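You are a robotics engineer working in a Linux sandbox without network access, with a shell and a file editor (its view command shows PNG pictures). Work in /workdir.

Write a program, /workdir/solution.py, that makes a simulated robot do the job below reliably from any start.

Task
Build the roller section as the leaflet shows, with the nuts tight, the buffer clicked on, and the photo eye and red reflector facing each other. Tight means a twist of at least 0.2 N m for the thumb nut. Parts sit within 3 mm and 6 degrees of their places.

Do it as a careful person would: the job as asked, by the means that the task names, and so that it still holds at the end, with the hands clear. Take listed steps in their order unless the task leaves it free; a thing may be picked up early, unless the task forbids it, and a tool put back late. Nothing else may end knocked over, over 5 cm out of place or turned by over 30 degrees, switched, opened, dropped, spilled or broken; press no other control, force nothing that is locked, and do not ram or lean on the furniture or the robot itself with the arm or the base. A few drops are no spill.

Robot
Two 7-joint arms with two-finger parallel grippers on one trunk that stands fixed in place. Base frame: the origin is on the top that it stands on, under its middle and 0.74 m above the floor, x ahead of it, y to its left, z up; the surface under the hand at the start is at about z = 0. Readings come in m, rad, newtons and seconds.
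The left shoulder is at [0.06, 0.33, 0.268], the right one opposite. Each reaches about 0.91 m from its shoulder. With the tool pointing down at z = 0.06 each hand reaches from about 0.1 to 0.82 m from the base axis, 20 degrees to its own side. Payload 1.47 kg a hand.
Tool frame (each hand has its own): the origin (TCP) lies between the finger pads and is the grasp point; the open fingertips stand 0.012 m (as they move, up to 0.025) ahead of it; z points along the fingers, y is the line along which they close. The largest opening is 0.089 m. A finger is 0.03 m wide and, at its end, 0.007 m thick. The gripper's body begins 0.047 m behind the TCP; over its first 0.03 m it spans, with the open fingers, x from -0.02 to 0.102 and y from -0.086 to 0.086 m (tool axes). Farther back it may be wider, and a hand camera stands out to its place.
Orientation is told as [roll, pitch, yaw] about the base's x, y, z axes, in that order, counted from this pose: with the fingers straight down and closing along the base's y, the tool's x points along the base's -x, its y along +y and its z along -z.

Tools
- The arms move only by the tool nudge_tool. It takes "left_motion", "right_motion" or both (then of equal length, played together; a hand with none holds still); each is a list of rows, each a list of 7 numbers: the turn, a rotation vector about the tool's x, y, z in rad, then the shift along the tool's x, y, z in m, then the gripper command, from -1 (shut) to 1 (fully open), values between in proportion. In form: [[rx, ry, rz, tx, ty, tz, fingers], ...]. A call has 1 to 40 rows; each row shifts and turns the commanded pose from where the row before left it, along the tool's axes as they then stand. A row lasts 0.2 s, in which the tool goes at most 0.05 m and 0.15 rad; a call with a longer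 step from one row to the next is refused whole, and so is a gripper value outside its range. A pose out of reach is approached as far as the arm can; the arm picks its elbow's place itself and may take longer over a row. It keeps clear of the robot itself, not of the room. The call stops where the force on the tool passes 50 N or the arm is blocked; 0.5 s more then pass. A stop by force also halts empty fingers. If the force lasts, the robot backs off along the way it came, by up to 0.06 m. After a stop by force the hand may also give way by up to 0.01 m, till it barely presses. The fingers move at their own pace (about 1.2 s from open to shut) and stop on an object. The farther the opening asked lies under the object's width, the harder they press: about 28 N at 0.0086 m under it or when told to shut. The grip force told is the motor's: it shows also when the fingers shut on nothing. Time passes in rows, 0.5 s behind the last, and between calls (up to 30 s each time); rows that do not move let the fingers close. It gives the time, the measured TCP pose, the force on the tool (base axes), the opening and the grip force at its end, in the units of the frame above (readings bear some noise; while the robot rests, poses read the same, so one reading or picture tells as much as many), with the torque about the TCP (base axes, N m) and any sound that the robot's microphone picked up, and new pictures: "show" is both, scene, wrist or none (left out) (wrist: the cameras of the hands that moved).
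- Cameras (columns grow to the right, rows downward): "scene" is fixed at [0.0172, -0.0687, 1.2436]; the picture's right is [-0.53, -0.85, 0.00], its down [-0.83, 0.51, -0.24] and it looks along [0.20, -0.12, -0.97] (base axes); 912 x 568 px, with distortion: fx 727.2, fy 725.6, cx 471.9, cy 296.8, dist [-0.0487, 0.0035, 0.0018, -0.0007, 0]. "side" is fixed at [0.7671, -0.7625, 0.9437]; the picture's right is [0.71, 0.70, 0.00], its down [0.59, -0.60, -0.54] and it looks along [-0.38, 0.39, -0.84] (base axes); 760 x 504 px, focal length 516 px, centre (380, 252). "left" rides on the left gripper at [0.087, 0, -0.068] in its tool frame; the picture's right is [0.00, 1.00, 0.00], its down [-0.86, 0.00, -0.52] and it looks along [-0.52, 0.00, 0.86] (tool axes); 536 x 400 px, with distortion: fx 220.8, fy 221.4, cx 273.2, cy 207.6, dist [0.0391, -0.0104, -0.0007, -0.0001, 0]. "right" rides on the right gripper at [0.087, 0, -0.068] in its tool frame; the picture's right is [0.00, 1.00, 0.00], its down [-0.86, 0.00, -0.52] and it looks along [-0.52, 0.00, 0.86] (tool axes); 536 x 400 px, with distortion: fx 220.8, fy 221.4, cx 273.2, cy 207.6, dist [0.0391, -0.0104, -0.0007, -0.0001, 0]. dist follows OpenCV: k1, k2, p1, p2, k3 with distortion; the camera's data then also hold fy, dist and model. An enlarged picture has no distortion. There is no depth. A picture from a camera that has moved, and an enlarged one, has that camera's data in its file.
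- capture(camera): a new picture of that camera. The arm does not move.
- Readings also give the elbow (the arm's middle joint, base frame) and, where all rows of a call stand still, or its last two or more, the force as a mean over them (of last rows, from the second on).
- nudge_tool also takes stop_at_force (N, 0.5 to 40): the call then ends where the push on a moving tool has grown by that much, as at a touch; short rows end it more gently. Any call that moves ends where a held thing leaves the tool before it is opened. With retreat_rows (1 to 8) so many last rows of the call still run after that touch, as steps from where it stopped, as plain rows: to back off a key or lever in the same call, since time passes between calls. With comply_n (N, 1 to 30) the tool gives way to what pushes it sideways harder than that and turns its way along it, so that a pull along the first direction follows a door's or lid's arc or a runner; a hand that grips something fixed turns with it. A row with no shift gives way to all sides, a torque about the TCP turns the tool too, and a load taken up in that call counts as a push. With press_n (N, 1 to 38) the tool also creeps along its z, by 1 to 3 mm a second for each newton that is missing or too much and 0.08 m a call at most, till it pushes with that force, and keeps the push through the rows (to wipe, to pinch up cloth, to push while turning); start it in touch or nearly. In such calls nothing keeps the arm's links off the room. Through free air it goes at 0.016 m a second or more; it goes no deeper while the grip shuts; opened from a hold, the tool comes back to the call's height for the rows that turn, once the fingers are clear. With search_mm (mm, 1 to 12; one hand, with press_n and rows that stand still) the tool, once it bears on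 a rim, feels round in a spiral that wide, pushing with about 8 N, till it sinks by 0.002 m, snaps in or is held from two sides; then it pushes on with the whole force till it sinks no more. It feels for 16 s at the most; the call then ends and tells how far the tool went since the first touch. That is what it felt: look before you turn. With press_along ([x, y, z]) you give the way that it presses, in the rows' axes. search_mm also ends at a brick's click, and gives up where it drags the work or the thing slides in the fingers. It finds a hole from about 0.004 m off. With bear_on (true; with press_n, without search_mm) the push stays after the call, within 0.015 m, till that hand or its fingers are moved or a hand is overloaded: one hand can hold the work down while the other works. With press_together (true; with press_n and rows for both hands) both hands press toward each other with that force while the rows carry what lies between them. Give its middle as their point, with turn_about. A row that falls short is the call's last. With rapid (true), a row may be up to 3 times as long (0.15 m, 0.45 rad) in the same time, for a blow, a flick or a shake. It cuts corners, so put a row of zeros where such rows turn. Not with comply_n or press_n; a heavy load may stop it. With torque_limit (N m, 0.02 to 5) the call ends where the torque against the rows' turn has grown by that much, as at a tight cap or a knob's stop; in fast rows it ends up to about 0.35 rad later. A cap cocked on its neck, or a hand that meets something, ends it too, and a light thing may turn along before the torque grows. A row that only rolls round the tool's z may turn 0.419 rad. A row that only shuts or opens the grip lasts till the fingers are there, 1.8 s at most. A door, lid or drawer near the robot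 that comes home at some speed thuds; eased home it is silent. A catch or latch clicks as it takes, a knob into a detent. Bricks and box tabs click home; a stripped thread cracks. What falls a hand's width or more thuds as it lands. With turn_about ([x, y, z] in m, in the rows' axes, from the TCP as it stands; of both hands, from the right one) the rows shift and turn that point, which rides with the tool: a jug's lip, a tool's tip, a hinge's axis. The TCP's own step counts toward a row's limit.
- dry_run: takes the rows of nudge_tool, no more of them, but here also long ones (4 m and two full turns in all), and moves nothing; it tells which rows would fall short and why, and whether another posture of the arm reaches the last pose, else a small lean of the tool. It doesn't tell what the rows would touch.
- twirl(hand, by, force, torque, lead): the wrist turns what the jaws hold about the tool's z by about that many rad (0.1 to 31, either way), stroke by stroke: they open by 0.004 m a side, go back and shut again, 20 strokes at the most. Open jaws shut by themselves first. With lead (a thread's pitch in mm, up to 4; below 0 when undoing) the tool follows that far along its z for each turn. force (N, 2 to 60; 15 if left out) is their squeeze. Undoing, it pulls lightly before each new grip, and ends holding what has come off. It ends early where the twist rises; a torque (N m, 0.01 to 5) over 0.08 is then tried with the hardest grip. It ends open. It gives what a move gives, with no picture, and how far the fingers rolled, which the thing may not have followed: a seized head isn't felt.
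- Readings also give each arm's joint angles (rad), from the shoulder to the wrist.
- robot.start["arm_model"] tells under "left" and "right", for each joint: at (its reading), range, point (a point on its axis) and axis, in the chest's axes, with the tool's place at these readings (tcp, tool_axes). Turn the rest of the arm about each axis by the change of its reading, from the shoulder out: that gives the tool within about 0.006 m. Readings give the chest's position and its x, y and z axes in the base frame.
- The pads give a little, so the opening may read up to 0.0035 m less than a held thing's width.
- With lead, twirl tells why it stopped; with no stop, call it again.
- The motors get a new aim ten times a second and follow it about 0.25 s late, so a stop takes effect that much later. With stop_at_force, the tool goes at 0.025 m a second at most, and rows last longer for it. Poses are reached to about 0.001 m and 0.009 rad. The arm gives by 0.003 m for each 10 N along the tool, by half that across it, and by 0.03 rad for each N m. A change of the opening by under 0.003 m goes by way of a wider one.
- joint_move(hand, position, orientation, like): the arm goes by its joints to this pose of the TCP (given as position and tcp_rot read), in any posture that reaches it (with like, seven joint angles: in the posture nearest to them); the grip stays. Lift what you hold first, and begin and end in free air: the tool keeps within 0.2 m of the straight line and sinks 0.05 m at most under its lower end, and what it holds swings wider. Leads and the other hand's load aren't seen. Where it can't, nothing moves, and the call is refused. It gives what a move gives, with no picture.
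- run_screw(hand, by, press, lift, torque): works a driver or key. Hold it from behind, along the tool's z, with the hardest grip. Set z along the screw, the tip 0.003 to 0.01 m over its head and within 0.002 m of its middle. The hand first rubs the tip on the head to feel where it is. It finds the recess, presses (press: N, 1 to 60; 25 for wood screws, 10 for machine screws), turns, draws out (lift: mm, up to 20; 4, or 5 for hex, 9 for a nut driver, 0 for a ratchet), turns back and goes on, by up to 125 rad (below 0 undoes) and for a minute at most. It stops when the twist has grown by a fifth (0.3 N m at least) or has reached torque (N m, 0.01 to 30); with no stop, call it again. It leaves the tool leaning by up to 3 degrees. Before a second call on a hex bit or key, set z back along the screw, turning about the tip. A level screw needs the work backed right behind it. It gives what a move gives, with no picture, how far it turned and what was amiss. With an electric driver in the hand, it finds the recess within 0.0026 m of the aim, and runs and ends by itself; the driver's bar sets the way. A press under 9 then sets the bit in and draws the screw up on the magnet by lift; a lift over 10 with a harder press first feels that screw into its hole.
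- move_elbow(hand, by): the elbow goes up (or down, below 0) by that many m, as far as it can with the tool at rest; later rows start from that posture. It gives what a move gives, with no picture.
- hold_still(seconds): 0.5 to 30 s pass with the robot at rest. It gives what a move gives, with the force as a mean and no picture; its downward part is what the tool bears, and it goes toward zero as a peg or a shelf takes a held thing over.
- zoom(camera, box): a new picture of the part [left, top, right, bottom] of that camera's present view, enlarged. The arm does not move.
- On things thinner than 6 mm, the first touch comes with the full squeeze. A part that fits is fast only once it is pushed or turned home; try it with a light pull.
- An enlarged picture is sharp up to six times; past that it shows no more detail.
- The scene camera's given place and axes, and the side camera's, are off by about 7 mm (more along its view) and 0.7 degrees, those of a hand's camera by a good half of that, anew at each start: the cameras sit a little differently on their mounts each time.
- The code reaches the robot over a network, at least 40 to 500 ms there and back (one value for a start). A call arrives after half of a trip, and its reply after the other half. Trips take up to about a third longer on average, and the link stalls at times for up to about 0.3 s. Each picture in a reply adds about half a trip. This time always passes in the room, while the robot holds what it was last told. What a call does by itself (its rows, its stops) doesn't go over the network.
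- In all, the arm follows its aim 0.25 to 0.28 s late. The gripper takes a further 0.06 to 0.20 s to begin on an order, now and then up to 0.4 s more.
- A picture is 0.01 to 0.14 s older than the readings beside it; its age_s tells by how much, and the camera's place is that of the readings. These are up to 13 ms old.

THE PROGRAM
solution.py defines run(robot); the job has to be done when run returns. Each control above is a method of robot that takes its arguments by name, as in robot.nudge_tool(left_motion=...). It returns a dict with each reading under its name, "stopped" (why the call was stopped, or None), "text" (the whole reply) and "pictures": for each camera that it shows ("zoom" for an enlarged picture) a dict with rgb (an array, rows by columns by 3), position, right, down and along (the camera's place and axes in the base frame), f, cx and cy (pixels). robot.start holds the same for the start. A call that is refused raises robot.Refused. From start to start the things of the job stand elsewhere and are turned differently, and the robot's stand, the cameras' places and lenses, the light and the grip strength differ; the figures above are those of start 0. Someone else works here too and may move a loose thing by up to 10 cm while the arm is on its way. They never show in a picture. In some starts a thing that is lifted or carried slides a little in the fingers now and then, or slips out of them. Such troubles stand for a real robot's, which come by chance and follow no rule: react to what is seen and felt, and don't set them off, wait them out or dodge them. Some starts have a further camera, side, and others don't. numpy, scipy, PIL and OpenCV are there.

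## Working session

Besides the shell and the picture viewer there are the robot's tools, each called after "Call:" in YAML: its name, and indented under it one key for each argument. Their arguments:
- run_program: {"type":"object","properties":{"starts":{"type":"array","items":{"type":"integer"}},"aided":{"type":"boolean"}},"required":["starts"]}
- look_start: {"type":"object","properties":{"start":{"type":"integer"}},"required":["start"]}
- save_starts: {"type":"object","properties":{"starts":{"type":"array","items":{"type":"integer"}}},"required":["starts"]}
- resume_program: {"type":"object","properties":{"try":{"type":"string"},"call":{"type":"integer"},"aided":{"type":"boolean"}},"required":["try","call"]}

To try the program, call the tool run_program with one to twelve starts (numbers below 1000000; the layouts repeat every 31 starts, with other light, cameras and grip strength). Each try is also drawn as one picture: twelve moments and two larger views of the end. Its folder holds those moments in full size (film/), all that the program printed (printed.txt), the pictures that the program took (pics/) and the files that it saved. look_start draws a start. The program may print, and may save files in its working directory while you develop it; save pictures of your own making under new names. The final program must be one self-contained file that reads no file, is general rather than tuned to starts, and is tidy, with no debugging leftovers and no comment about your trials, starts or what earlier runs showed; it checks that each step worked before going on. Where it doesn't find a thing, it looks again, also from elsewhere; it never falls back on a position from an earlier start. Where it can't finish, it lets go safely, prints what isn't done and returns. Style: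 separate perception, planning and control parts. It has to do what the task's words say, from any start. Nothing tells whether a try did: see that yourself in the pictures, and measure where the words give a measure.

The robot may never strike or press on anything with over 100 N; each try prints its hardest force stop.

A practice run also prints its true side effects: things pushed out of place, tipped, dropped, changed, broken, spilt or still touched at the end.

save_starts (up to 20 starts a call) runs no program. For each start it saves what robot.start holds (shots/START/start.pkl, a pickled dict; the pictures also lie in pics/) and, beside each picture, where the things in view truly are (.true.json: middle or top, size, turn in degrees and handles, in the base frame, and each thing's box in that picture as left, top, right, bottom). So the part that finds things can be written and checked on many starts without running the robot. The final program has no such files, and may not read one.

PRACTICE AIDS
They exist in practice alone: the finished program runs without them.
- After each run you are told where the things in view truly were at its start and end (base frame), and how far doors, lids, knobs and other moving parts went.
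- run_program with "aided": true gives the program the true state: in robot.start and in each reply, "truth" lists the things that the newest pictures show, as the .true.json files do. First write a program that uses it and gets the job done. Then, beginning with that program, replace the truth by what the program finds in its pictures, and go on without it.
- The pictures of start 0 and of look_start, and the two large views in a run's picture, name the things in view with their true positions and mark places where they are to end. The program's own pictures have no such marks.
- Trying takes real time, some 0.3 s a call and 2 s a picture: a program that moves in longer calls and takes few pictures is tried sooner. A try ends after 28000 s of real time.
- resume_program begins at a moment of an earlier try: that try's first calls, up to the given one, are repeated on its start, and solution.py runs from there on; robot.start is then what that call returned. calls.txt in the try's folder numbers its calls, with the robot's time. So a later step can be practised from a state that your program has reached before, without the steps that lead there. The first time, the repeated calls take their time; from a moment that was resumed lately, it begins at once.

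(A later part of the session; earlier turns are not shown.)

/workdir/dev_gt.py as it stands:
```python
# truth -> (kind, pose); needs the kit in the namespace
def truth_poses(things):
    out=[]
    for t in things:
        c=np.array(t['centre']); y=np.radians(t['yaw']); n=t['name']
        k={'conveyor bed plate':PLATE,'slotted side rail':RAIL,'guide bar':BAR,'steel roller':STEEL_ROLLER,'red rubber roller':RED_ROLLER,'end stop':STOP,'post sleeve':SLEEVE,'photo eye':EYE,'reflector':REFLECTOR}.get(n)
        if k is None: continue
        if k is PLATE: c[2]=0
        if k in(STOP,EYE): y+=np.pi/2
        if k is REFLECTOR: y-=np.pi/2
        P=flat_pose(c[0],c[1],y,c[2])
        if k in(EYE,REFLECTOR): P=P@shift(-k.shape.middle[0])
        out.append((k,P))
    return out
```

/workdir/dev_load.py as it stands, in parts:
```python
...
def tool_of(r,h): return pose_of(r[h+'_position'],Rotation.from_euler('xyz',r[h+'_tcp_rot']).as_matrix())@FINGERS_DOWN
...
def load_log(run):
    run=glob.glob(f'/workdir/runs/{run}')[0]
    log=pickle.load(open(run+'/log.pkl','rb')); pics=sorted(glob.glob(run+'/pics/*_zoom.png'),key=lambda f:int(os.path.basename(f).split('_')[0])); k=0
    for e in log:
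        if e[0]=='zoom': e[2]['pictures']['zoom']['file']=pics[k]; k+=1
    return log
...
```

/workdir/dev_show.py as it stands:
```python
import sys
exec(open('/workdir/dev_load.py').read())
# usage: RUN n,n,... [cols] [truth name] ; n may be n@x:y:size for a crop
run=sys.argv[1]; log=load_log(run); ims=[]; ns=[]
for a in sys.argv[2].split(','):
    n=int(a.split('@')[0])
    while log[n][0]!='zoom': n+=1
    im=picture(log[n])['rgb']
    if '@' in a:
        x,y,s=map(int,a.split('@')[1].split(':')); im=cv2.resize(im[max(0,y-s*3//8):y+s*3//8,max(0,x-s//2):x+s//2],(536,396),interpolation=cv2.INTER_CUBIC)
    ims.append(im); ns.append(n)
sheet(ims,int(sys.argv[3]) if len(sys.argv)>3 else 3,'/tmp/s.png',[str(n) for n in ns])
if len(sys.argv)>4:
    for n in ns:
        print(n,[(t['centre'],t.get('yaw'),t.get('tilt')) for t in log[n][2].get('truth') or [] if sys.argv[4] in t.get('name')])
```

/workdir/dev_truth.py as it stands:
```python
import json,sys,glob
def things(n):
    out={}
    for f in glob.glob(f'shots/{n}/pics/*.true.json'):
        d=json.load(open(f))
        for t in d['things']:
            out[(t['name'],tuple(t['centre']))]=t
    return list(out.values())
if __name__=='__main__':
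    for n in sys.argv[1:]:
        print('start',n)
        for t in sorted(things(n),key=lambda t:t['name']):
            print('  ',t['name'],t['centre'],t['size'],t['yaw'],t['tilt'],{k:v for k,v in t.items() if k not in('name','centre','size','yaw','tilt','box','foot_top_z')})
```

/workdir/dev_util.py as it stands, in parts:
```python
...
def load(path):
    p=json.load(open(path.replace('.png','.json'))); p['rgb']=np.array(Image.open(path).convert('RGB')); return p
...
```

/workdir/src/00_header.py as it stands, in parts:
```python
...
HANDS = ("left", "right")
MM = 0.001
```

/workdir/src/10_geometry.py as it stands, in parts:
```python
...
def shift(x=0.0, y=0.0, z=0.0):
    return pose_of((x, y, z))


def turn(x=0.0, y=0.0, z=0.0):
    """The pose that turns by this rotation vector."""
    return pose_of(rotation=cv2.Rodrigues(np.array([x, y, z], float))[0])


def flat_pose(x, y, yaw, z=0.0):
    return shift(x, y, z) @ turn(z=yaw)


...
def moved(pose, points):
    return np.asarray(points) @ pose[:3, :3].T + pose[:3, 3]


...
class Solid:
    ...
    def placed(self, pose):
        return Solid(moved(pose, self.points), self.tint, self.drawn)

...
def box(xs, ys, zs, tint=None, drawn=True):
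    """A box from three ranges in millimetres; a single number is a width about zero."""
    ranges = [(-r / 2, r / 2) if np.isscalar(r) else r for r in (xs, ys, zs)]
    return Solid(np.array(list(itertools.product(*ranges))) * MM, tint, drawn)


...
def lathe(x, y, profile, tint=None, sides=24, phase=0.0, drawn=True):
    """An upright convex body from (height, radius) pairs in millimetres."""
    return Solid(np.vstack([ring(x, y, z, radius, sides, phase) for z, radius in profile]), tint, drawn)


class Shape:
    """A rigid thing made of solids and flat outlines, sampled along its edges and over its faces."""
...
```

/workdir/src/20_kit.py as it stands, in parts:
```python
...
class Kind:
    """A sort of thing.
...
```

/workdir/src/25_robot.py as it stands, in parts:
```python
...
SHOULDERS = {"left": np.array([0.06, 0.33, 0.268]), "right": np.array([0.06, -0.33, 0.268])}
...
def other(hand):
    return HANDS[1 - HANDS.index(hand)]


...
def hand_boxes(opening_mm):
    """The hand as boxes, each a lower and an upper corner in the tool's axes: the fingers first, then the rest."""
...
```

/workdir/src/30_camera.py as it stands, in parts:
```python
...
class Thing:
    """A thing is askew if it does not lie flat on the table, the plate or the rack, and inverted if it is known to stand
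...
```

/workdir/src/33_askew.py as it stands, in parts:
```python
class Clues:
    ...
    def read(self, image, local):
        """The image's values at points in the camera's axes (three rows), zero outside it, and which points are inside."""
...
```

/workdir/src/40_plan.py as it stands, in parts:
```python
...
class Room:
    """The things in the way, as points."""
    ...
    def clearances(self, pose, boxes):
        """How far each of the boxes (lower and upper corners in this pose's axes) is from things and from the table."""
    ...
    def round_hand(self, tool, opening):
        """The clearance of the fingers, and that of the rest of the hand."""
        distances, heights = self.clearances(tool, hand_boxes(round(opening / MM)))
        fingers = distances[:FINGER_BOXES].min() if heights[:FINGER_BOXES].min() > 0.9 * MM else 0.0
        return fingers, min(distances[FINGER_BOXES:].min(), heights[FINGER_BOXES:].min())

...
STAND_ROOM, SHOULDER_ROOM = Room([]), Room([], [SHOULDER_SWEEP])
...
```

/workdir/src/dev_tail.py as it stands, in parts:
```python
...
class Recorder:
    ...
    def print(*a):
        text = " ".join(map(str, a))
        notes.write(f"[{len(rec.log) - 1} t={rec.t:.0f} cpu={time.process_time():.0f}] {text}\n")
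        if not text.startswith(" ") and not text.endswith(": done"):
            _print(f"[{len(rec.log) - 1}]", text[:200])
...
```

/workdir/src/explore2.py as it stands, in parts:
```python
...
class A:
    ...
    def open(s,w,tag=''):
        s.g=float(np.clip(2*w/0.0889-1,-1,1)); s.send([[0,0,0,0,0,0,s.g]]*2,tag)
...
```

View /workdir/runs/031_start65/film.png

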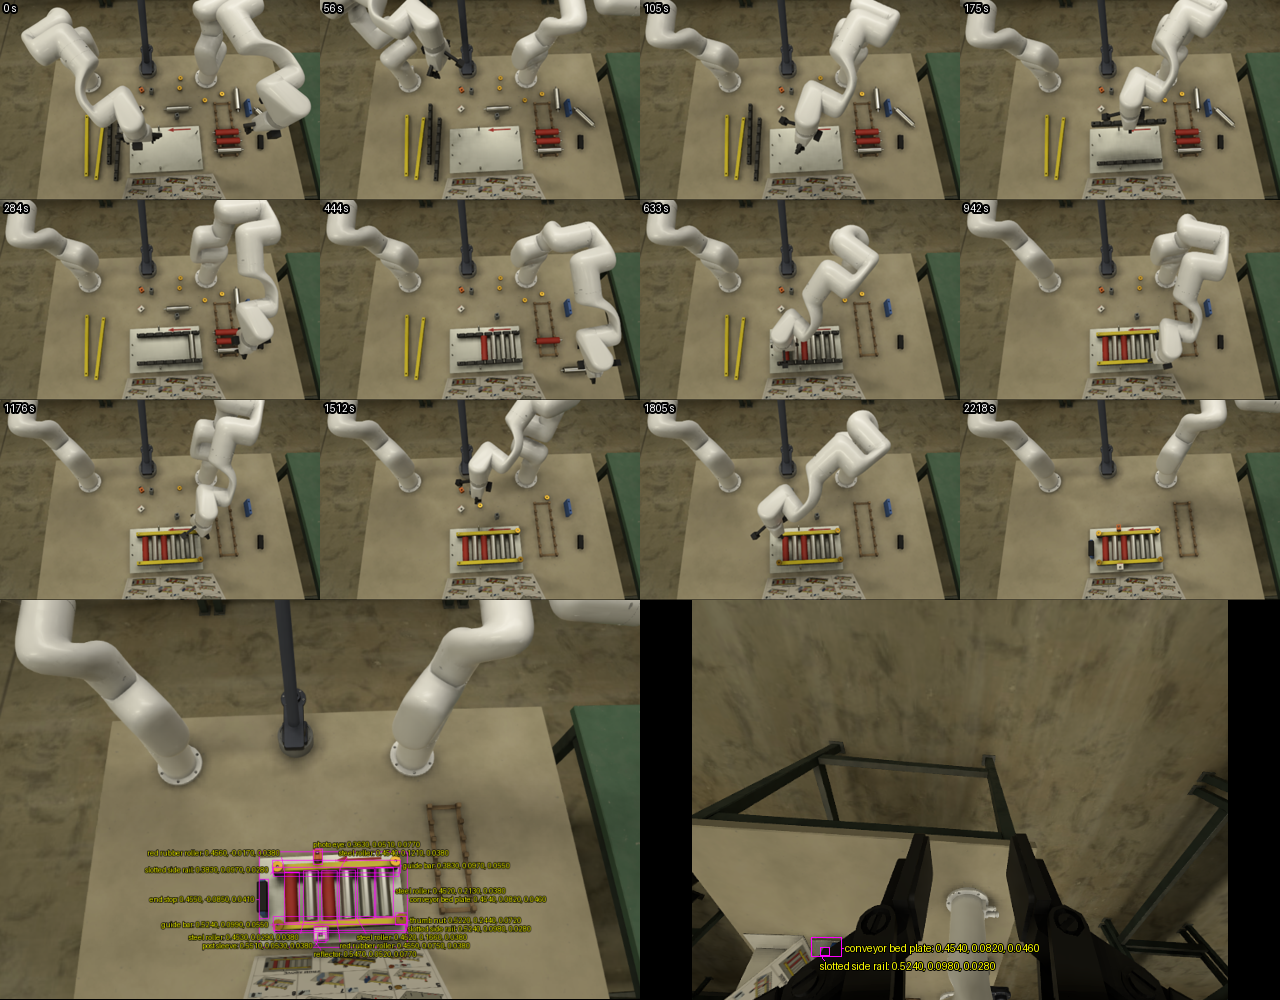

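```bash
cd /workdir && ls runs/031_start1035/film; cat > /tmp/t5.py <<'E'
exec(open('/workdir/dev_load.py').read())
log=load_log('031_start1035')
for i in (202,209,211,221,223): 
    r=log[i][2]; print(i,log[i][0],r['left_joint angles'],r['right_joint angles'],r['right_elbow'],r['left_elbow'],r.get('heard'))
for i in (203,208,220): print(log[i][2])
print(log[211][2]['text'])
print(log[0][2]['arm_model']['left'])
for i in (209,211,223):
    T=tool_of(log[i][2],'right'); print(i,T[:3,3],SHOULDER_ROOM.round_hand(T,0.056),STAND_ROOM.round_hand(T,0.056),moved(T,np.array([[0.113,0,-0.083],[0,0.09,-0.06],[0,-0.09,-0.06],[0,0,-0.247]])).round(3).tolist())
E
./py /tmp/t5.py; ./py dev_show.py 031_start1035 210,222,224 3
```

```text
00_0s.png
01_49s.png
02_128s.png
03_182s.png
04_253s.png
05_397s.png
06_551s.png
07_901s.png
08_1116s.png
09_1373s.png
10_1754s.png
11_2033s.png
202 nudge_tool [-1.143, 0.093, -0.36, 1.571, 0.033, 1.485, -0.026] [-0.674, 0.108, -0.864, 1.567, 0.084, 1.501, -0.058] [0.0892, -0.4021, 0.5566] [0.0736, 0.4084, 0.5549] None
209 nudge_tool [-1.143, 0.094, -0.36, 1.569, 0.033, 1.485, -0.026] [0.84, 0.009, 0.703, 2.281, -0.18, 0.618, 0.51] [0.0619, -0.275, 0.5634] [0.0736, 0.4084, 0.5549] None
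211 nudge_tool [-1.143, 0.094, -0.36, 1.569, 0.033, 1.485, -0.026] [0.84, 0.08, 0.695, 2.286, -0.274, 0.565, 0.576] [0.0761, -0.2583, 0.5567] [0.0736, 0.4084, 0.5549] None
221 nudge_tool [-1.143, 0.094, -0.36, 1.569, 0.033, 1.485, -0.026] [0.841, -0.042, 0.716, 2.335, -0.131, 0.602, 0.492] [0.0516, -0.2874, 0.5642] [0.0736, 0.4084, 0.5549] None
223 nudge_tool [-1.143, 0.094, -0.36, 1.569, 0.033, 1.485, -0.026] [0.887, 0.251, 0.625, 2.302, -0.553, 0.436, 0.794] [0.1115, -0.2223, 0.5385] [0.0736, 0.4084, 0.5549] None
{'stopped': None, 'text': 'right hand would fall short: row 9, 10, 11, 12, 13, 14 (row 9: the arm would meet the other arm; short by 0.054 m and 0.087 rad; another posture of the arm reaches the last pose)', 'right hand would fall short': 'row 9, 10, 11, 12, 13, 14 (row 9: the arm would meet the other arm; short by 0.054 m and 0.087 rad; another posture of the arm reaches the last pose)', 'truth': [{'name': 'conveyor bed plate', 'centre': [0.425, -0.229, 0.046], 'size': [0.363, 0.224, 0.091], 'yaw': 91.0, 'tilt': 0, 'foot_top_z': [0.0, 0.091]}, {'name': 'slotted side rail', 'centre': [0.496, -0.244, 0.028], 'size': [0.316, 0.016, 0.036], 'yaw': -89.0, 'tilt': 0, 'foot_top_z': [0.01, 0.046]}, {'name': 'guide bar', 'centre': [0.102, -0.515, 0.009], 'size': [0.316, 0.016, 0.018], 'yaw': -156.0, 'tilt': 0, 'foot_top_z': [0.0, 0.018]}, {'name': 'slotted side rail', 'centre': [0.355, -0.247, 0.028], 'size': [0.316, 0.016, 0.036], 'yaw': -89.0, 'tilt': 0, 'foot_top_z': [0.01, 0.046]}, {'name': 'guide bar', 'centre': [0.294, -0.629, 0.009], 'size': [0.316, 0.016, 0.018], 'yaw': 179.0, 'tilt': 0, 'foot_top_z': [0.0, 0.018]}, {'name': 'steel roller', 'centre': [0.428, -0.36, 0.038], 'size': [0.152, 0.032, 0.032], 'yaw': -179.0, 'tilt': 27, 'foot_top_z': [0.016, 0.059]},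 {'name': 'steel roller', 'centre': [0.425, -0.269, 0.038], 'size': [0.152, 0.032, 0.032], 'yaw': -179.0, 'tilt': 9, 'foot_top_z': [0.02, 0.056]}, {'name': 'steel roller', 'centre': [0.425, -0.176, 0.038], 'size': [0.152, 0.032, 0.032], 'yaw': -179.0, 'tilt': 9, 'foot_top_z': [0.02, 0.056]}, {'name': 'red rubber roller', 'centre': [0.424, -0.223, 0.038], 'size': [0.152, 0.032, 0.032], 'yaw': -179.0, 'tilt': 9, 'foot_top_z': [0.02, 0.056]}, {'name': 'steel roller', 'centre': [0.425, -0.315, 0.038], 'size': [0.152, 0.032, 0.032], 'yaw': -179.0, 'tilt': 9, 'foot_top_z': [0.02, 0.056]}, {'name': 'red rubber roller', 'centre': [0.098, 0.19, 0.016], 'size': [0.152, 0.032, 0.032], 'yaw': -113.0, 'tilt': 0, 'foot_top_z': [0.0, 0.032]}, {'name': 'end stop', 'centre': [0.351, 0.246, 0.031], 'size': [0.014, 0.084, 0.062], 'yaw': -62.0, 'tilt': 0, 'foot_top_z': [0.0, 0.062]}, {'name': 'post sleeve', 'centre': [0.247, -0.148, 0.028], 'size': [0.02, 0.02, 0.056], 'yaw': -153.0, 'tilt': 0, 'foot_top_z': [0.0, 0.056]}, {'name': 'post sleeve', 'centre': [0.118, -0.187, 0.028], 'size': [0.02, 0.02, 0.056], 'yaw': 77.0, 'tilt': 0, 'foot_top_z': [0.0, 0.056]}, {'name': 'photo eye', 'centre': [0.136, -0.071, 0.011], 'size': [0.022, 0.034, 0.022], 'yaw': 155.0, 'tilt': 0, 'foot_top_z': [0.0, 0.022]}, {'name': 'reflector', 'centre': [0.224, -0.367, 0.011], 'size': [0.03, 0.028, 0.022], 'yaw': 39.0, 'tilt': 0, 'foot_top_z': [0.0, 0.022]}], 'pictures': {}}
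{'stopped': None, 'text': 'every row is in reach', 'every row is in reach': '', 'truth': [{'name': 'conveyor bed plate', 'centre': [0.425, -0.229, 0.046], 'size': [0.363, 0.224, 0.091], 'yaw': 91.0, 'tilt': 0, 'foot_top_z': [0.0, 0.091]}, {'name': 'slotted side rail', 'centre': [0.496, -0.244, 0.028], 'size': [0.316, 0.016, 0.036], 'yaw': -89.0, 'tilt': 0, 'foot_top_z': [0.01, 0.046]}, {'name': 'guide bar', 'centre': [0.102, -0.515, 0.009], 'size': [0.316, 0.016, 0.018], 'yaw': -156.0, 'tilt': 0, 'foot_top_z': [0.0, 0.018]}, {'name': 'slotted side rail', 'centre': [0.355, -0.247, 0.028], 'size': [0.316, 0.016, 0.036], 'yaw': -89.0, 'tilt': 0, 'foot_top_z': [0.01, 0.046]}, {'name': 'guide bar', 'centre': [0.294, -0.629, 0.009], 'size': [0.316, 0.016, 0.018], 'yaw': 179.0, 'tilt': 0, 'foot_top_z': [0.0, 0.018]}, {'name': 'steel roller', 'centre': [0.428, -0.36, 0.038], 'size': [0.152, 0.032, 0.032], 'yaw': -179.0, 'tilt': 27, 'foot_top_z': [0.016, 0.059]}, {'name': 'steel roller', 'centre': [0.425, -0.269, 0.038], 'size': [0.152, 0.032, 0.032], 'yaw': -179.0, 'tilt': 9, 'foot_top_z': [0.02, 0.056]}, {'name': 'steel roller', 'centre': [0.425, -0.176, 0.038], 'size': [0.152, 0.032, 0.032], 'yaw': -179.0, 'tilt': 9, 'foot_top_z': [0.02, 0.056]}, {'name': 'red rubber roller', 'centre': [0.424, -0.223, 0.038], 'size': [0.152, 0.032, 0.032], 'yaw': -179.0, 'tilt': 9, 'foot_top_z': [0.02, 0.056]}, {'name': 'steel roller', 'centre': [0.425, -0.315, 0.038], 'size': [0.152, 0.032, 0.032], 'yaw': -179.0, 'tilt': 9, 'foot_top_z': [0.02, 0.056]}, {'name': 'red rubber roller', 'centre': [0.098, 0.19, 0.016], 'size': [0.152, 0.032, 0.032], 'yaw': -113.0, 'tilt': 0, 'foot_top_z': [0.0, 0.032]}, {'name': 'end stop', 'centre': [0.351, 0.246, 0.031], 'size': [0.014, 0.084, 0.062], 'yaw': -62.0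, 'tilt': 0, 'foot_top_z': [0.0, 0.062]}, {'name': 'post sleeve', 'centre': [0.247, -0.148, 0.028], 'size': [0.02, 0.02, 0.056], 'yaw': -153.0, 'tilt': 0, 'foot_top_z': [0.0, 0.056]}, {'name': 'post sleeve', 'centre': [0.118, -0.187, 0.028], 'size': [0.02, 0.02, 0.056], 'yaw': 77.0, 'tilt': 0, 'foot_top_z': [0.0, 0.056]}, {'name': 'photo eye', 'centre': [0.136, -0.071, 0.011], 'size': [0.022, 0.034, 0.022], 'yaw': 155.0, 'tilt': 0, 'foot_top_z': [0.0, 0.022]}, {'name': 'reflector', 'centre': [0.224, -0.367, 0.011], 'size': [0.03, 0.028, 0.022], 'yaw': 39.0, 'tilt': 0, 'foot_top_z': [0.0, 0.022]}], 'pictures': {}}
{'stopped': None, 'text': 'every row is in reach', 'every row is in reach': '', 'truth': [{'name': 'conveyor bed plate', 'centre': [0.425, -0.229, 0.046], 'size': [0.363, 0.224, 0.091], 'yaw': 91.0, 'tilt': 0, 'foot_top_z': [0.0, 0.091]}, {'name': 'slotted side rail', 'centre': [0.496, -0.244, 0.028], 'size': [0.316, 0.016, 0.036], 'yaw': -89.0, 'tilt': 0, 'foot_top_z': [0.01, 0.046]}, {'name': 'guide bar', 'centre': [0.102, -0.515, 0.009], 'size': [0.316, 0.016, 0.018], 'yaw': -156.0, 'tilt': 0, 'foot_top_z': [0.0, 0.018]}, {'name': 'slotted side rail', 'centre': [0.355, -0.247, 0.028], 'size': [0.316, 0.016, 0.036], 'yaw': -89.0, 'tilt': 0, 'foot_top_z': [0.01, 0.046]}, {'name': 'guide bar', 'centre': [0.294, -0.629, 0.009], 'size': [0.316, 0.016, 0.018], 'yaw': 179.0, 'tilt': 0, 'foot_top_z': [0.0, 0.018]}, {'name': 'steel roller', 'centre': [0.428, -0.36, 0.038], 'size': [0.152, 0.032, 0.032], 'yaw': -179.0, 'tilt': 27, 'foot_top_z': [0.016, 0.059]}, {'name': 'steel roller', 'centre': [0.425, -0.269, 0.038], 'size': [0.152, 0.032, 0.032], 'yaw': -179.0, 'tilt': 9, 'foot_top_z': [0.02, 0.056]}, {'name': 'steel roller', 'centre': [0.425, -0.176, 0.038], 'size':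 [0.152, 0.032, 0.032], 'yaw': -179.0, 'tilt': 9, 'foot_top_z': [0.02, 0.056]}, {'name': 'red rubber roller', 'centre': [0.424, -0.223, 0.038], 'size': [0.152, 0.032, 0.032], 'yaw': -179.0, 'tilt': 9, 'foot_top_z': [0.02, 0.056]}, {'name': 'steel roller', 'centre': [0.425, -0.315, 0.038], 'size': [0.152, 0.032, 0.032], 'yaw': -179.0, 'tilt': 9, 'foot_top_z': [0.02, 0.056]}, {'name': 'red rubber roller', 'centre': [0.098, 0.19, 0.016], 'size': [0.152, 0.032, 0.032], 'yaw': -113.0, 'tilt': 0, 'foot_top_z': [0.0, 0.032]}, {'name': 'end stop', 'centre': [0.351, 0.246, 0.031], 'size': [0.014, 0.084, 0.062], 'yaw': -62.0, 'tilt': 0, 'foot_top_z': [0.0, 0.062]}, {'name': 'post sleeve', 'centre': [0.247, -0.148, 0.028], 'size': [0.02, 0.02, 0.056], 'yaw': -153.0, 'tilt': 0, 'foot_top_z': [0.0, 0.056]}, {'name': 'post sleeve', 'centre': [0.118, -0.187, 0.028], 'size': [0.02, 0.02, 0.056], 'yaw': 77.0, 'tilt': 0, 'foot_top_z': [0.0, 0.056]}, {'name': 'photo eye', 'centre': [0.136, -0.071, 0.011], 'size': [0.022, 0.034, 0.022], 'yaw': 155.0, 'tilt': 0, 'foot_top_z': [0.0, 0.022]}, {'name': 'reflector', 'centre': [0.224, -0.367, 0.011], 'size': [0.03, 0.028, 0.022], 'yaw': 39.0, 'tilt': 0, 'foot_top_z': [0.0, 0.022]}], 'pictures': {}}
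t: 457.5
left_position: [0.1054, 0.8295, 0.3557]
left_tcp_rot: [0.0, -0.002, -1.663]
left_ft_force: [0.5, 0.1, 0.2]
left_torque: [0.01, -0.02, 0.02]
left_opening: 0.0369
left_grasp_force: 0.0
left_joint angles: [-1.143, 0.094, -0.36, 1.569, 0.033, 1.485, -0.026]
left_elbow: [0.0736, 0.4084, 0.5549]
right_position: [0.091, 0.1695, 0.1498]
right_tcp_rot: [0.004, 0.262, -1.974]
right_ft_force: [-0.3, -0.4, -0.2]
right_torque: [0.03, 0.0, 0.01]
right_opening: 0.0558
right_grasp_force: 0.0
right_joint angles: [0.84, 0.08, 0.695, 2.286, -0.274, 0.565, 0.576]
right_elbow: [0.0761, -0.2583, 0.5567]
right joints allow a turn about the tool's z of: [2.443, 0.0]
the left upper arm leant on something, up to 6 N
chest position: [0.0001, 0.0, 0.268]
chest axes: [[1.0, 0.0, 0.0], [0.0, 1.0, 0.0], [0.0, 0.0, 1.0]]
stops so far: 1, the hardest at 50 N
stopped in row 2 (right hand): the force on the tool passed its limit at 50 N (the readings are from after the stop); the commanded pose is now the measured one
{'at': [0.76184, 0.05376, 0.08133, 1.80991, -0.00454, 1.2781, -2.29755], 'range': [[-3.05433, 3.05433], [-2.02458, 2.05949], [-3.05433, 3.05433], [-0.05236, 3.15905], [-3.05433, 3.05433], [-1.65806, 3.10669], [-3.05433, 3.05433]], 'point': [[0.06, 0.33, 0.0], [0.06, 0.33, 0.0], [0.0714, 0.3191, 0.2926], [0.1062, 0.28, 0.2898], [0.3392, 0.0184, 0.2652], [0.3392, 0.0184, 0.2652], [0.3897, -0.0384, 0.1682]], 'axis': [[0.0, 0.0, -1.0], [0.6902, 0.7236, 0.0], [-0.0388, 0.037, -0.9986], [0.7466, 0.6653, -0.0044], [-0.636, 0.7157, 0.2885], [0.7475, 0.6643, 0.0], [0.0, 0.0, 1.0]], 'slides': [False, False, False, False, False, False, False], 'tcp': [0.3897, -0.0384, 0.0184], 'tool_axes': [[-1.0, 0.0003, 0.0], [0.0003, 1.0, 0.0], [0.0, 0.0, -1.0]]}
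209 [0.09 0.16 0.17] (np.float64(0.019440164743782788), np.float64(0.0)) (np.float64(0.03), np.float64(0.03)) [[0.122, 0.246, 0.281], [0.165, 0.115, 0.231], [-0.001, 0.186, 0.23], [0.062, 0.107, 0.411]]
211 [0.09 0.17 0.15] (np.float64(0.018704356227559688), np.float64(0.0)) (np.float64(0.03), np.float64(0.03)) [[0.125, 0.25, 0.259], [0.167, 0.12, 0.208], [0.002, 0.191, 0.207], [0.065, 0.111, 0.388]]
223 [0.09 0.17 0.09] (np.float64(0.03), np.float64(0.0)) (np.float64(0.03), np.float64(0.02841357876590752)) [[0.125, 0.253, 0.199], [0.167, 0.123, 0.147], [0.001, 0.194, 0.148], [0.065, 0.114, 0.328]]
```

View /workdir/runs/031_start1035/film.png

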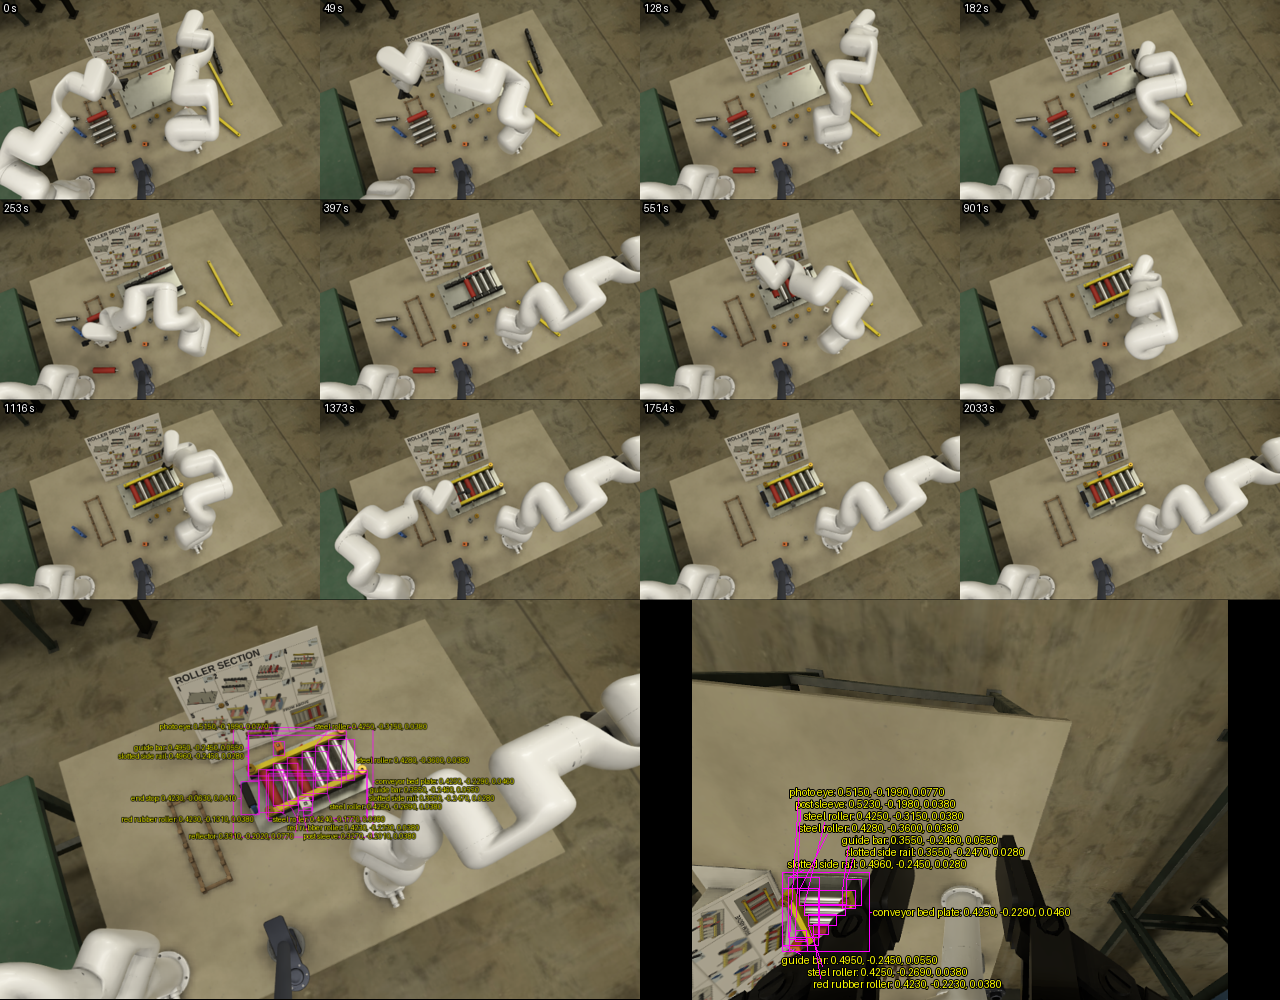

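```bash
cd /workdir && cat src/10_geometry.py | sed -n '/^def box/,$p' | head -120; cat > /tmp/t6.py <<'E'
exec(open('/workdir/dev_load.py').read())
import re
H=Shape([lathe(0,0,[(0,48),(110,48)],sides=12).placed(shift(z=0.268)@turn(x=np.pi/2)), box(96,(-110,0),(268,400))],step=6*MM)
K=Kind('h',0,H,'')
for r in sorted(glob.glob('/workdir/runs/0[23]*_start*')):
    if not os.path.exists(r+'/log.pkl'): continue
    log=pickle.load(open(r+'/log.pkl','rb')); out=[]; j=[]
    for i,e in enumerate(log):
        t=e[2].get('text','')
        m=re.findall(r'.*leant.*',t)
        if m: out.append((i,m))
        if 'left_position' in e[2]:
            for h in HANDS:
                o=other(h); T=tool_of(e[2],h)
                if np.linalg.norm(T[:2,3]-SHOULDERS[o][:2])<0.3:
                    room=Room([Thing(K,flat_pose(*SHOULDERS[o][:2],-e[2][o+'_joint angles'][0]))],())
                    c=room.clearances(T,hand_boxes(round(e[2][h+'_opening']/MM)))[0].min()
                    if c<0.02: out.append((i,h[0],round(c*1000),round(np.degrees(-e[2][o+'_joint angles'][0]))))
    if out: print(os.path.basename(r),out)
E
./py /tmp/t6.py
```

```text
def box(xs, ys, zs, tint=None, drawn=True):
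    """A box from three ranges in millimetres; a single number is a width about zero."""
    ranges = [(-r / 2, r / 2) if np.isscalar(r) else r for r in (xs, ys, zs)]
    return Solid(np.array(list(itertools.product(*ranges))) * MM, tint, drawn)


def ring(x, y, z, radius, sides=24, phase=0.0):
    """The corners of a level polygon, from millimetres."""
    angles = phase + np.arange(sides) * 2 * np.pi / sides
    return np.column_stack([x + radius * np.cos(angles), y + radius * np.sin(angles), np.full(sides, z)]) * MM


def lathe(x, y, profile, tint=None, sides=24, phase=0.0, drawn=True):
    """An upright convex body from (height, radius) pairs in millimetres."""
    return Solid(np.vstack([ring(x, y, z, radius, sides, phase) for z, radius in profile]), tint, drawn)


class Shape:
    """A rigid thing made of solids and flat outlines, sampled along its edges and over its faces."""

    def __init__(self, solids, outlines=(), step=2 * MM):
        self.solids = list(solids)
        self.planes = np.vstack([solid.planes for solid in self.solids])
        self.first_planes = np.cumsum([0] + [len(solid.planes) for solid in self.solids[:-1]])
        self.corners = np.vstack([solid.points for solid in self.solids])
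        self.low, self.high = self.corners.min(axis=0), self.corners.max(axis=0)
        self.middle, self.radius = (self.low + self.high) / 2, np.linalg.norm(self.high - self.low) / 2
        self._sample_edges(outlines, step)
        self._sample_faces(step)

    def _sample_edges(self, outlines, step):
        lines = [edge for solid in self.solids if solid.drawn for edge in solid.edges()]
        for corners, normal in outlines:
            lines += [(a, b, normal, normal) for a, b in zip(corners, np.roll(corners, -1, axis=0))]
        rows = [np.concatenate([point, unit(b - a), first, second])
                for a, b, first, second in lines for point in spaced(a, b, step)]
        rows = np.array(rows).reshape(-1, 12)
        points, _, first, second = np.split(rows, 4, axis=1)
        outside = self.distance(points + 0.1 * MM * (first + second)) > 0
        across = 0.1 * MM * (first - second)
        seam = outside & (np.minimum(self.distance(points + across), self.distance(points - across)) < -0.01 * MM)
        buried = self.distance(points) < -0.1 * MM
        self.edge_points, self.tangents, self.first, self.second = np.split(rows[~seam & ~buried], 4, axis=1)
        bend = (self.first * self.second).sum(axis=1)
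        self.sharp = (bend < 0.6) | (bend > 0.9999)
        self.edge_weights = np.ones(len(self.sharp))

    def _sample_faces(self, step):
        random = np.random.default_rng(0)
        points, normals, tints = [], [], []
        for solid in self.solids:
            triangles = solid.points[solid.hull.simplices]
            areas = np.linalg.norm(np.cross(triangles[:, 1] - triangles[:, 0], triangles[:, 2] - triangles[:, 0]), axis=1)
            count = int(np.clip(areas.sum() / (2 * step) ** 2, 12, 600))
            chosen = random.choice(len(areas), count, p=areas / areas.sum())
            points.append(np.einsum("nk,nkd->nd", random.dirichlet([1, 1, 1], count), triangles[chosen]))
            normals.append(solid.hull.equations[chosen, :3])
            tints += [solid.tint or ""] * count
        self.face_points, self.face_normals, self.face_tints = np.vstack(points), np.vstack(normals), np.array(tints)

    @cached_property
    def skin(self):
        """Points spread over the whole surface."""
        points = np.vstack([self.corners, self.edge_points, self.face_points])
        return points[np.unique(np.round(points / (3 * MM)), axis=0, return_index=True)[1]]

    def _heights(self, points):
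        return points @ self.planes[:, :3].T + self.planes[:, 3]

    def distance(self, points):
        """A lower bound of the points' distance, below zero inside."""
        return np.maximum.reduceat(self._heights(points), self.first_planes, axis=1).min(axis=1)

    def hides(self, points, eye, margin):
        """Which points lie behind this shape, grown by the margin, as seen from the eye."""
        sight = points - eye
        along = np.clip((sight @ (self.middle - eye)) / (sight * sight).sum(axis=1), 0.0, 1.0)
        near = np.linalg.norm(eye + along[:, None] * sight - self.middle, axis=1) < self.radius + abs(margin)
        hidden = np.zeros(len(points), bool)
        if near.any():
            at_point = self._heights(points[near]) - margin
            rate = self._heights(eye) - margin - at_point
            crossing = -at_point / np.where(np.abs(rate) < 1e-12, 1e-12, rate)
            enter = np.maximum.reduceat(np.where(rate < 0, crossing, 0.0), self.first_planes, axis=1)
            leave = np.minimum.reduceat(np.where(rate >= 0, crossing, 1.0), self.first_planes, axis=1)
            hidden[near] = (np.maximum(enter, 0.0) < np.minimum(leave, 1.0)).any(axis=1)
        return hidden
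020_start0 [(257, 'r', 19, 46), (265, 'r', 17, 46)]
020_start29 [(201, 'r', 18, 46), (203, 'r', 19, 46), (204, 'r', 19, 46), (205, 'r', 19, 46)]
021_start31 [(487, 'r', 7, 56), (488, 'r', 5, 56), (490, 'r', 16, 56), (492, 'r', 19, 56), (493, 'r', 18, 56), (494, 'r', 19, 56), (495, 'r', 19, 56), (496, 'r', 1, 56)]
021_start32 [(143, 'r', 9, 37), (145, 'r', 15, 37), (152, 'r', 8, 37)]
021_start33 [(273, 'r', 13, 39), (275, 'r', 16, 39), (281, 'r', 13, 39), (573, 'r', 15, 49), (580, 'r', 19, 49)]
021_start34 [(307, 'r', 12, 55), (309, 'r', 18, 55), (314, 'r', 15, 55), (567, 'r', 15, 40), (569, 'r', 7, 40), (571, 'r', 14, 40), (572, 'r', 12, 40), (573, 'r', 11, 40), (574, 'r', 18, 40), (575, 'r', 19, 40), (576, 'r', 16, 40)]
021_start36 [(583, 'r', 4, 40), (585, 'r', 10, 40), (587, 'r', 14, 40), (590, 'r', 5, 40)]
021_start37 [(156, 'r', 13, 38), (161, 'r', 11, 38), (162, 'r', 15, 38), (165, 'r', 7, 38), (170, 'r', 19, 38), (171, 'r', 19, 38)]
022_start41 [(146, 'r', 7, 53), (153, 'r', 7, 53), (163, 'r', 12, 53), (171, 'r', 17, 53)]
022_start43 [(249, 'r', 1, 65), (251, 'r', 1, 65), (252, 'r', 1, 65), (253, 'r', 2, 65), (254, 'r', 1, 65), (261, 'r', 15, 65), (268, 'r', 13, 65)]
022_start46 [(84, 'r', 14, 53), (91, 'r', 11, 53)]
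022_start48 [(298, 'r', 18, 35), (305, 'r', 14, 35), (328, 'r', 5, 35), (335, 'r', 5, 35), (478, 'l', 18, 70)]
022_start60 [(610, 'r', 4, 52), (612, 'r', 6, 52), (614, 'r', 3, 52), (615, 'r', 4, 52), (616, 'r', 5, 52), (617, 'r', 5, 52), (618, 'r', 2, 52)]
022_start62 [(480, 'r', 4, 57), (482, 'r', 19, 57), (484, 'r', 18, 57), (485, 'r', 20, 57), (487, 'r', 2, 57)]
023_start39 [(192, 'r', 15, 38), (194, 'r', 10, 38), (196, 'r', 15, 38), (199, 'r', 14, 38)]
023_start40 [(373, 'r', 15, 44), (381, 'r', 14, 44), (382, 'r', 0, 44), (386, 'r', 0, 44)]
023_start42 [(175, 'r', 0, 51), (177, 'r', 10, 51), (179, 'r', 13, 51), (180, 'r', 16, 51), (181, 'r', 16, 51), (182, 'r', 5, 51), (326, 'r', 6, 44), (334, 'r', 8, 44), (363, 'r', 2, 44), (365, 'r', 5, 44), (367, 'r', 15, 44), (368, 'r', 13, 44), (369, 'r', 12, 44), (370, 'r', 11, 44), (371, 'r', 11, 44), (372, 'r', 4, 44)]
023_start45 [(395, 'r', 20, 44), (397, 'r', 11, 44), (399, 'r', 15, 44), (402, 'r', 19, 44)]
023_start47 [(188, 'r', 13, 43), (196, 'r', 15, 43)]
023_start50 [(110, 'r', 18, 35)]
023_start51 [(675, 'l', 5, 49), (677, 'l', 12, 49), (679, 'l', 18, 49), (682, 'l', 6, 49)]
024_start50 [(106, 'r', 11, 42), (113, 'r', 16, 42)]
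026_start49 [(378, 'r', 15, 46)]
026_start56 [(154, 'r', 6, 56), (155, 'r', 6, 56), (163, 'r', 13, 56), (177, 'r', 0, 56), (179, 'r', 0, 56), (181, 'r', 3, 56), (182, 'r', 4, 56), (183, 'r', 4, 56), (184, 'r', 0, 56), (662, 'l', 0, 85), (663, 'l', 15, 85), (664, 'l', 17, 85), (665, 'l', 17, 85), (666, 'l', 0, 85)]
026_start57 [(448, 'r', 17, 36), (456, 'r', 20, 36)]
026_start59 [(261, 'r', 17, 60)]
031_start1035 [(209, 'r', 0, 65), (211, ['the left upper arm leant on something, up to 6 N']), (211, 'r', 0, 65), (212, 'r', 0, 65), (213, 'r', 1, 65), (214, 'r', 1, 65), (221, 'r', 15, 65), (229, 'r', 15, 65), (405, 'l', 16, 45)]
031_start52 [(365, 'r', 0, 44), (367, 'r', 0, 44), (369, 'r', 1, 44), (370, 'r', 1, 44), (371, 'r', 1, 44), (372, 'r', 0, 44)]
031_start63 [(90, 'r', 8, 45), (100, 'r', 13, 45), (144, 'r', 12, 47), (146, 'r', 20, 47), (148, 'r', 20, 47), (149, 'r', 1, 47), (150, 'r', 8, 47), (151, 'r', 12, 47)]
031_start64 [(258, 'r', 15, 38), (260, 'r', 17, 38), (265, 'r', 13, 38), (399, 'r', 14, 40), (400, 'r', 13, 40), (407, 'r', 12, 40), (431, 'r', 20, 40), (433, 'r', 12, 40), (435, 'r', 19, 40)]
031_start65 [(328, 'r', 19, 46), (335, 'r', 17, 46), (407, 'r', 9, 45), (409, 'r', 5, 45), (411, 'r', 13, 45), (412, 'r', 18, 45), (413, 'r', 18, 45), (414, 'r', 8, 45)]
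031_start66 [(181, 'r', 0, 47), (182, 'r', 0, 47), (184, 'r', 16, 47), (189, 'r', 4, 47), (385, 'r', 3, 40), (386, 'r', 2, 40), (388, 'r', 0, 40), (390, 'r', 0, 40), (391, 'r', 0, 40), (392, 'r', 3, 40), (393, 'r', 3, 40), (394, 'r', 0, 40)]
031_start67 [(129, 'r', 11, 42), (140, 'r', 12, 42), (560, 'r', 5, 46), (562, 'r', 10, 47), (564, 'r', 16, 47), (565, 'r', 13, 47), (566, 'r', 18, 47), (567, 'r', 20, 47), (568, 'r', 0, 46)]
031_start68 [(203, 'r', 15, 48), (205, 'r', 13, 48), (207, 'r', 12, 48), (208, 'r', 14, 48), (209, 'r', 14, 48), (210, 'r', 14, 48), (211, 'r', 13, 48)]
```

```bash
cd /workdir && ./tr 031_start68 58 84 | cut -c1-260; python3 - <<'E'
import pickle
log=pickle.load(open('/workdir/runs/031_start68/log.pkl','rb'))
for i in (68,69): print(log[i][2]['text'][-700:])
E
```

```text
58 nudge r 3r d[0.7 -0.2 -0.6] g0  -> t134 [519.6 132.0 116.5] [0.002 0.000 -1.551] F[0.5 -0.5 -1.3] T[-0.01 0.01 0.02] o15.7
59 nudge r 9r d[-0.1 -0.1 76.8] g0 stop_at_force=8 -> t136 [520.0 131.3 84.9] [0.003 -0.008 -1.552] F[-1.8 1.3 0.4] T[-0.03 0.07 0.10] o15.7 STOP stopped in row 5 (right hand): the force on the tool changed by as much as was asked; the commanded pose now lies 
60 nudge r 2r d[0.0 0.0 0.0] g0 press_n=8 search_mm=4.0 -> t146 [518.6 130.1 42.2] [0.039 0.088 -1.548] F[0.6 -1.3 5.5] T[-0.53 0.09 -0.07] o15.7 STOP stopped in row 2 (right hand): it sank and bears again, or is held from two sides; the commanded pose is now 
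61 nudge r 3r d[-0.4 0.3 -1.4] g0  -> t147 [518.6 129.3 44.7] [0.039 0.086 -1.548] F[-0.2 0.3 -0.5] T[0.01 0.00 -0.03] o15.7
    # eased [ 0.6 -1.3  3.5] -0.07 -> [-0.2  0.3 -0.5] [ 0.01  0.   -0.03]
    # seat side rail 42.2 2.0 aside 1.5 [-0.7 -0.1]
62 nudge r 2r d[0.0 0.0 0.0] g32  -> t148 [518.9 129.4 44.7] [0.039 0.086 -1.548] F[0.1 -0.2 -0.5] T[-0.03 -0.01 -0.01] o32.6
63 nudge r 8r d[17.6 8.0 -184.3] g32  -> t151 [520.4 130.2 229.2] [0.039 0.086 -1.548] F[1.2 -0.6 0.5] T[-0.02 0.01 0.02] o32.6
64 zoom r 
    # verify 0.9 [0.3 0.7 1.4] -0.0
    # side rail 1: done
65 nudge r 34r d[-699.8 1071.0 -164.1] g32  -> t159 [100.9 -825.0 357.2] [0.000 0.004 1.655] F[0.0 -0.5 0.6] T[-0.02 0.00 0.03] o32.6
66 dry_r l 23r d[-857.8 756.9 319.2] g89  every row is in reach
67 nudge l 37r d[-799.5 1105.2 111.3] g40  -> t168 [173.4 -185.8 250.1] [-0.001 0.000 3.026] F[0.2 -0.1 0.3] T[-0.02 0.00 0.03] o40.5
68 zoom l 
69 nudge l 6r d[0.2 0.1 158.1] g40  -> t169 [172.6 -185.9 229.4] [-0.001 0.002 3.026] F[-1.0 0.2 0.1] T[0.03 -0.01 -0.02] o40.5
    # side rail 2: the left arm did not get where it should (it fell short)
70 nudge l 2r d[0.0 0.0 0.0] g40  -> t170 [172.6 -185.6 229.1] [-0.001 0.000 3.026] F[-0.9 -0.5 -0.4] T[0.00 0.02 -0.01] o40.5
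71 nudge l 5r d[1.7 -0.0 -20.9] g40  -> t172 [175.2 -186.1 249.0] [-0.001 0.000 3.026] F[-0.3 -0.4 0.0] T[-0.03 0.01 0.00] o40.5
72 nudge l 3r d[-1.0 -0.2 -1.0] g40  -> t174 [174.5 -184.7 250.1] [-0.001 0.000 3.026] F[0.2 -0.4 -0.4] T[-0.03 0.02 0.03] o40.5
73 dry_r l 20r d[-338.5 171.9 208.1] g40  left hand would fall short: row 1, 2, 3, 4, 5, 6, 7, 8, 9, 10, 11, 12, 13, 14 (row 1: the arm would 
74 dry_r l 13r d[355.0 -206.5 208.1] g40  every row is in reach
75 nudge l 4r d[22.3 1.3 0.1] g40  -> t176 [198.5 -188.2 250.9] [-0.001 0.000 3.026] F[0.7 0.0 0.4] T[-0.01 0.00 -0.01] o40.5
76 zoom l 
77 nudge l 6r d[-1.6 0.5 158.9] g40  -> t179 [195.7 -189.3 93.1] [-0.003 0.000 3.026] F[0.0 0.0 0.1] T[-0.02 -0.01 -0.02] o40.5
78 zoom l 
    # near side rail 0.81 [np.float64(0.91)] [ 0.2 -0.3]
79 nudge l 4r d[1.2 -0.8 29.1] g40 stop_at_force=6 -> t181 [197.4 -188.1 64.0] [-0.003 0.000 3.026] F[-0.2 -0.2 -0.1] T[0.02 0.00 0.00] o40.5
80 nudge l 5r d[-0.4 0.6 32.0] g40 stop_at_force=6 -> t183 [196.8 -188.2 30.7] [-0.002 0.002 3.018] F[-0.2 0.7 -0.2] T[-0.01 0.00 0.01] o40.5
81 nudge l 2r d[0.0 0.0 0.0] g0  -> t185 [196.9 -187.9 30.7] [0.007 -0.002 3.018] F[-0.3 0.7 -1.1] T[0.02 0.02 -0.03] o15.9
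82 nudge l 9r d[-0.4 0.8 -219.3] g0  -> t188 [194.1 -191.2 251.2] [0.004 0.004 3.026] F[-0.3 -0.3 -0.4] T[-0.03 0.01 -0.05] o0.0 STOP stopped in row 9 (left hand): the held thing left the tool; the commanded pose is now the measured one
    # side rail 2: the side rail has slipped out of the fingers
83 nudge l 2r d[0.0 0.0 0.0] g8  -> t189 [194.4 -191.1 250.5] [0.004 0.004 3.026] F[0.3 -0.1 -0.2] T[0.00 -0.03 -0.03] o7.9
84 nudge l 2r d[0.0 0.0 0.0] g40  -> t191 [194.3 -191.1 250.4] [0.004 0.004 3.026] F[0.5 0.3 -0.7] T[0.01 0.00 -0.01] o39.9
1.81 times; it has an f, cx and cy of its own
eft_joint angles: [0.906, 0.218, 0.496, 1.796, -0.113, 1.157, 1.323]
left_elbow: [0.1043, 0.2284, 0.5433]
left hand out of reach, approached as far as the arm can: row 1 (row 1: the arm would meet the other arm; short by 0.019 m and 0.0 rad)
right_position: [0.1011, -0.825, 0.3572]
right_tcp_rot: [0.002, 0.004, 1.656]
right_ft_force: [-0.4, -0.7, 0.0]
right_torque: [0.0, 0.01, 0.01]
right_opening: 0.0326
right_grasp_force: 0.1
right_joint angles: [-0.33, 0.195, -1.29, 1.59, 0.188, 1.494, -0.143]
right_elbow: [0.1131, -0.3999, 0.5516]
left joints allow a turn about the tool's z of: [0.0, 0.0]
chest position: [0.0, -0.0001, 0.268]
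chest axes: [[1.0, 0.0, 0.0], [0.0, 1.0, 0.0], [0.0, 0.0, 1.0]]
```

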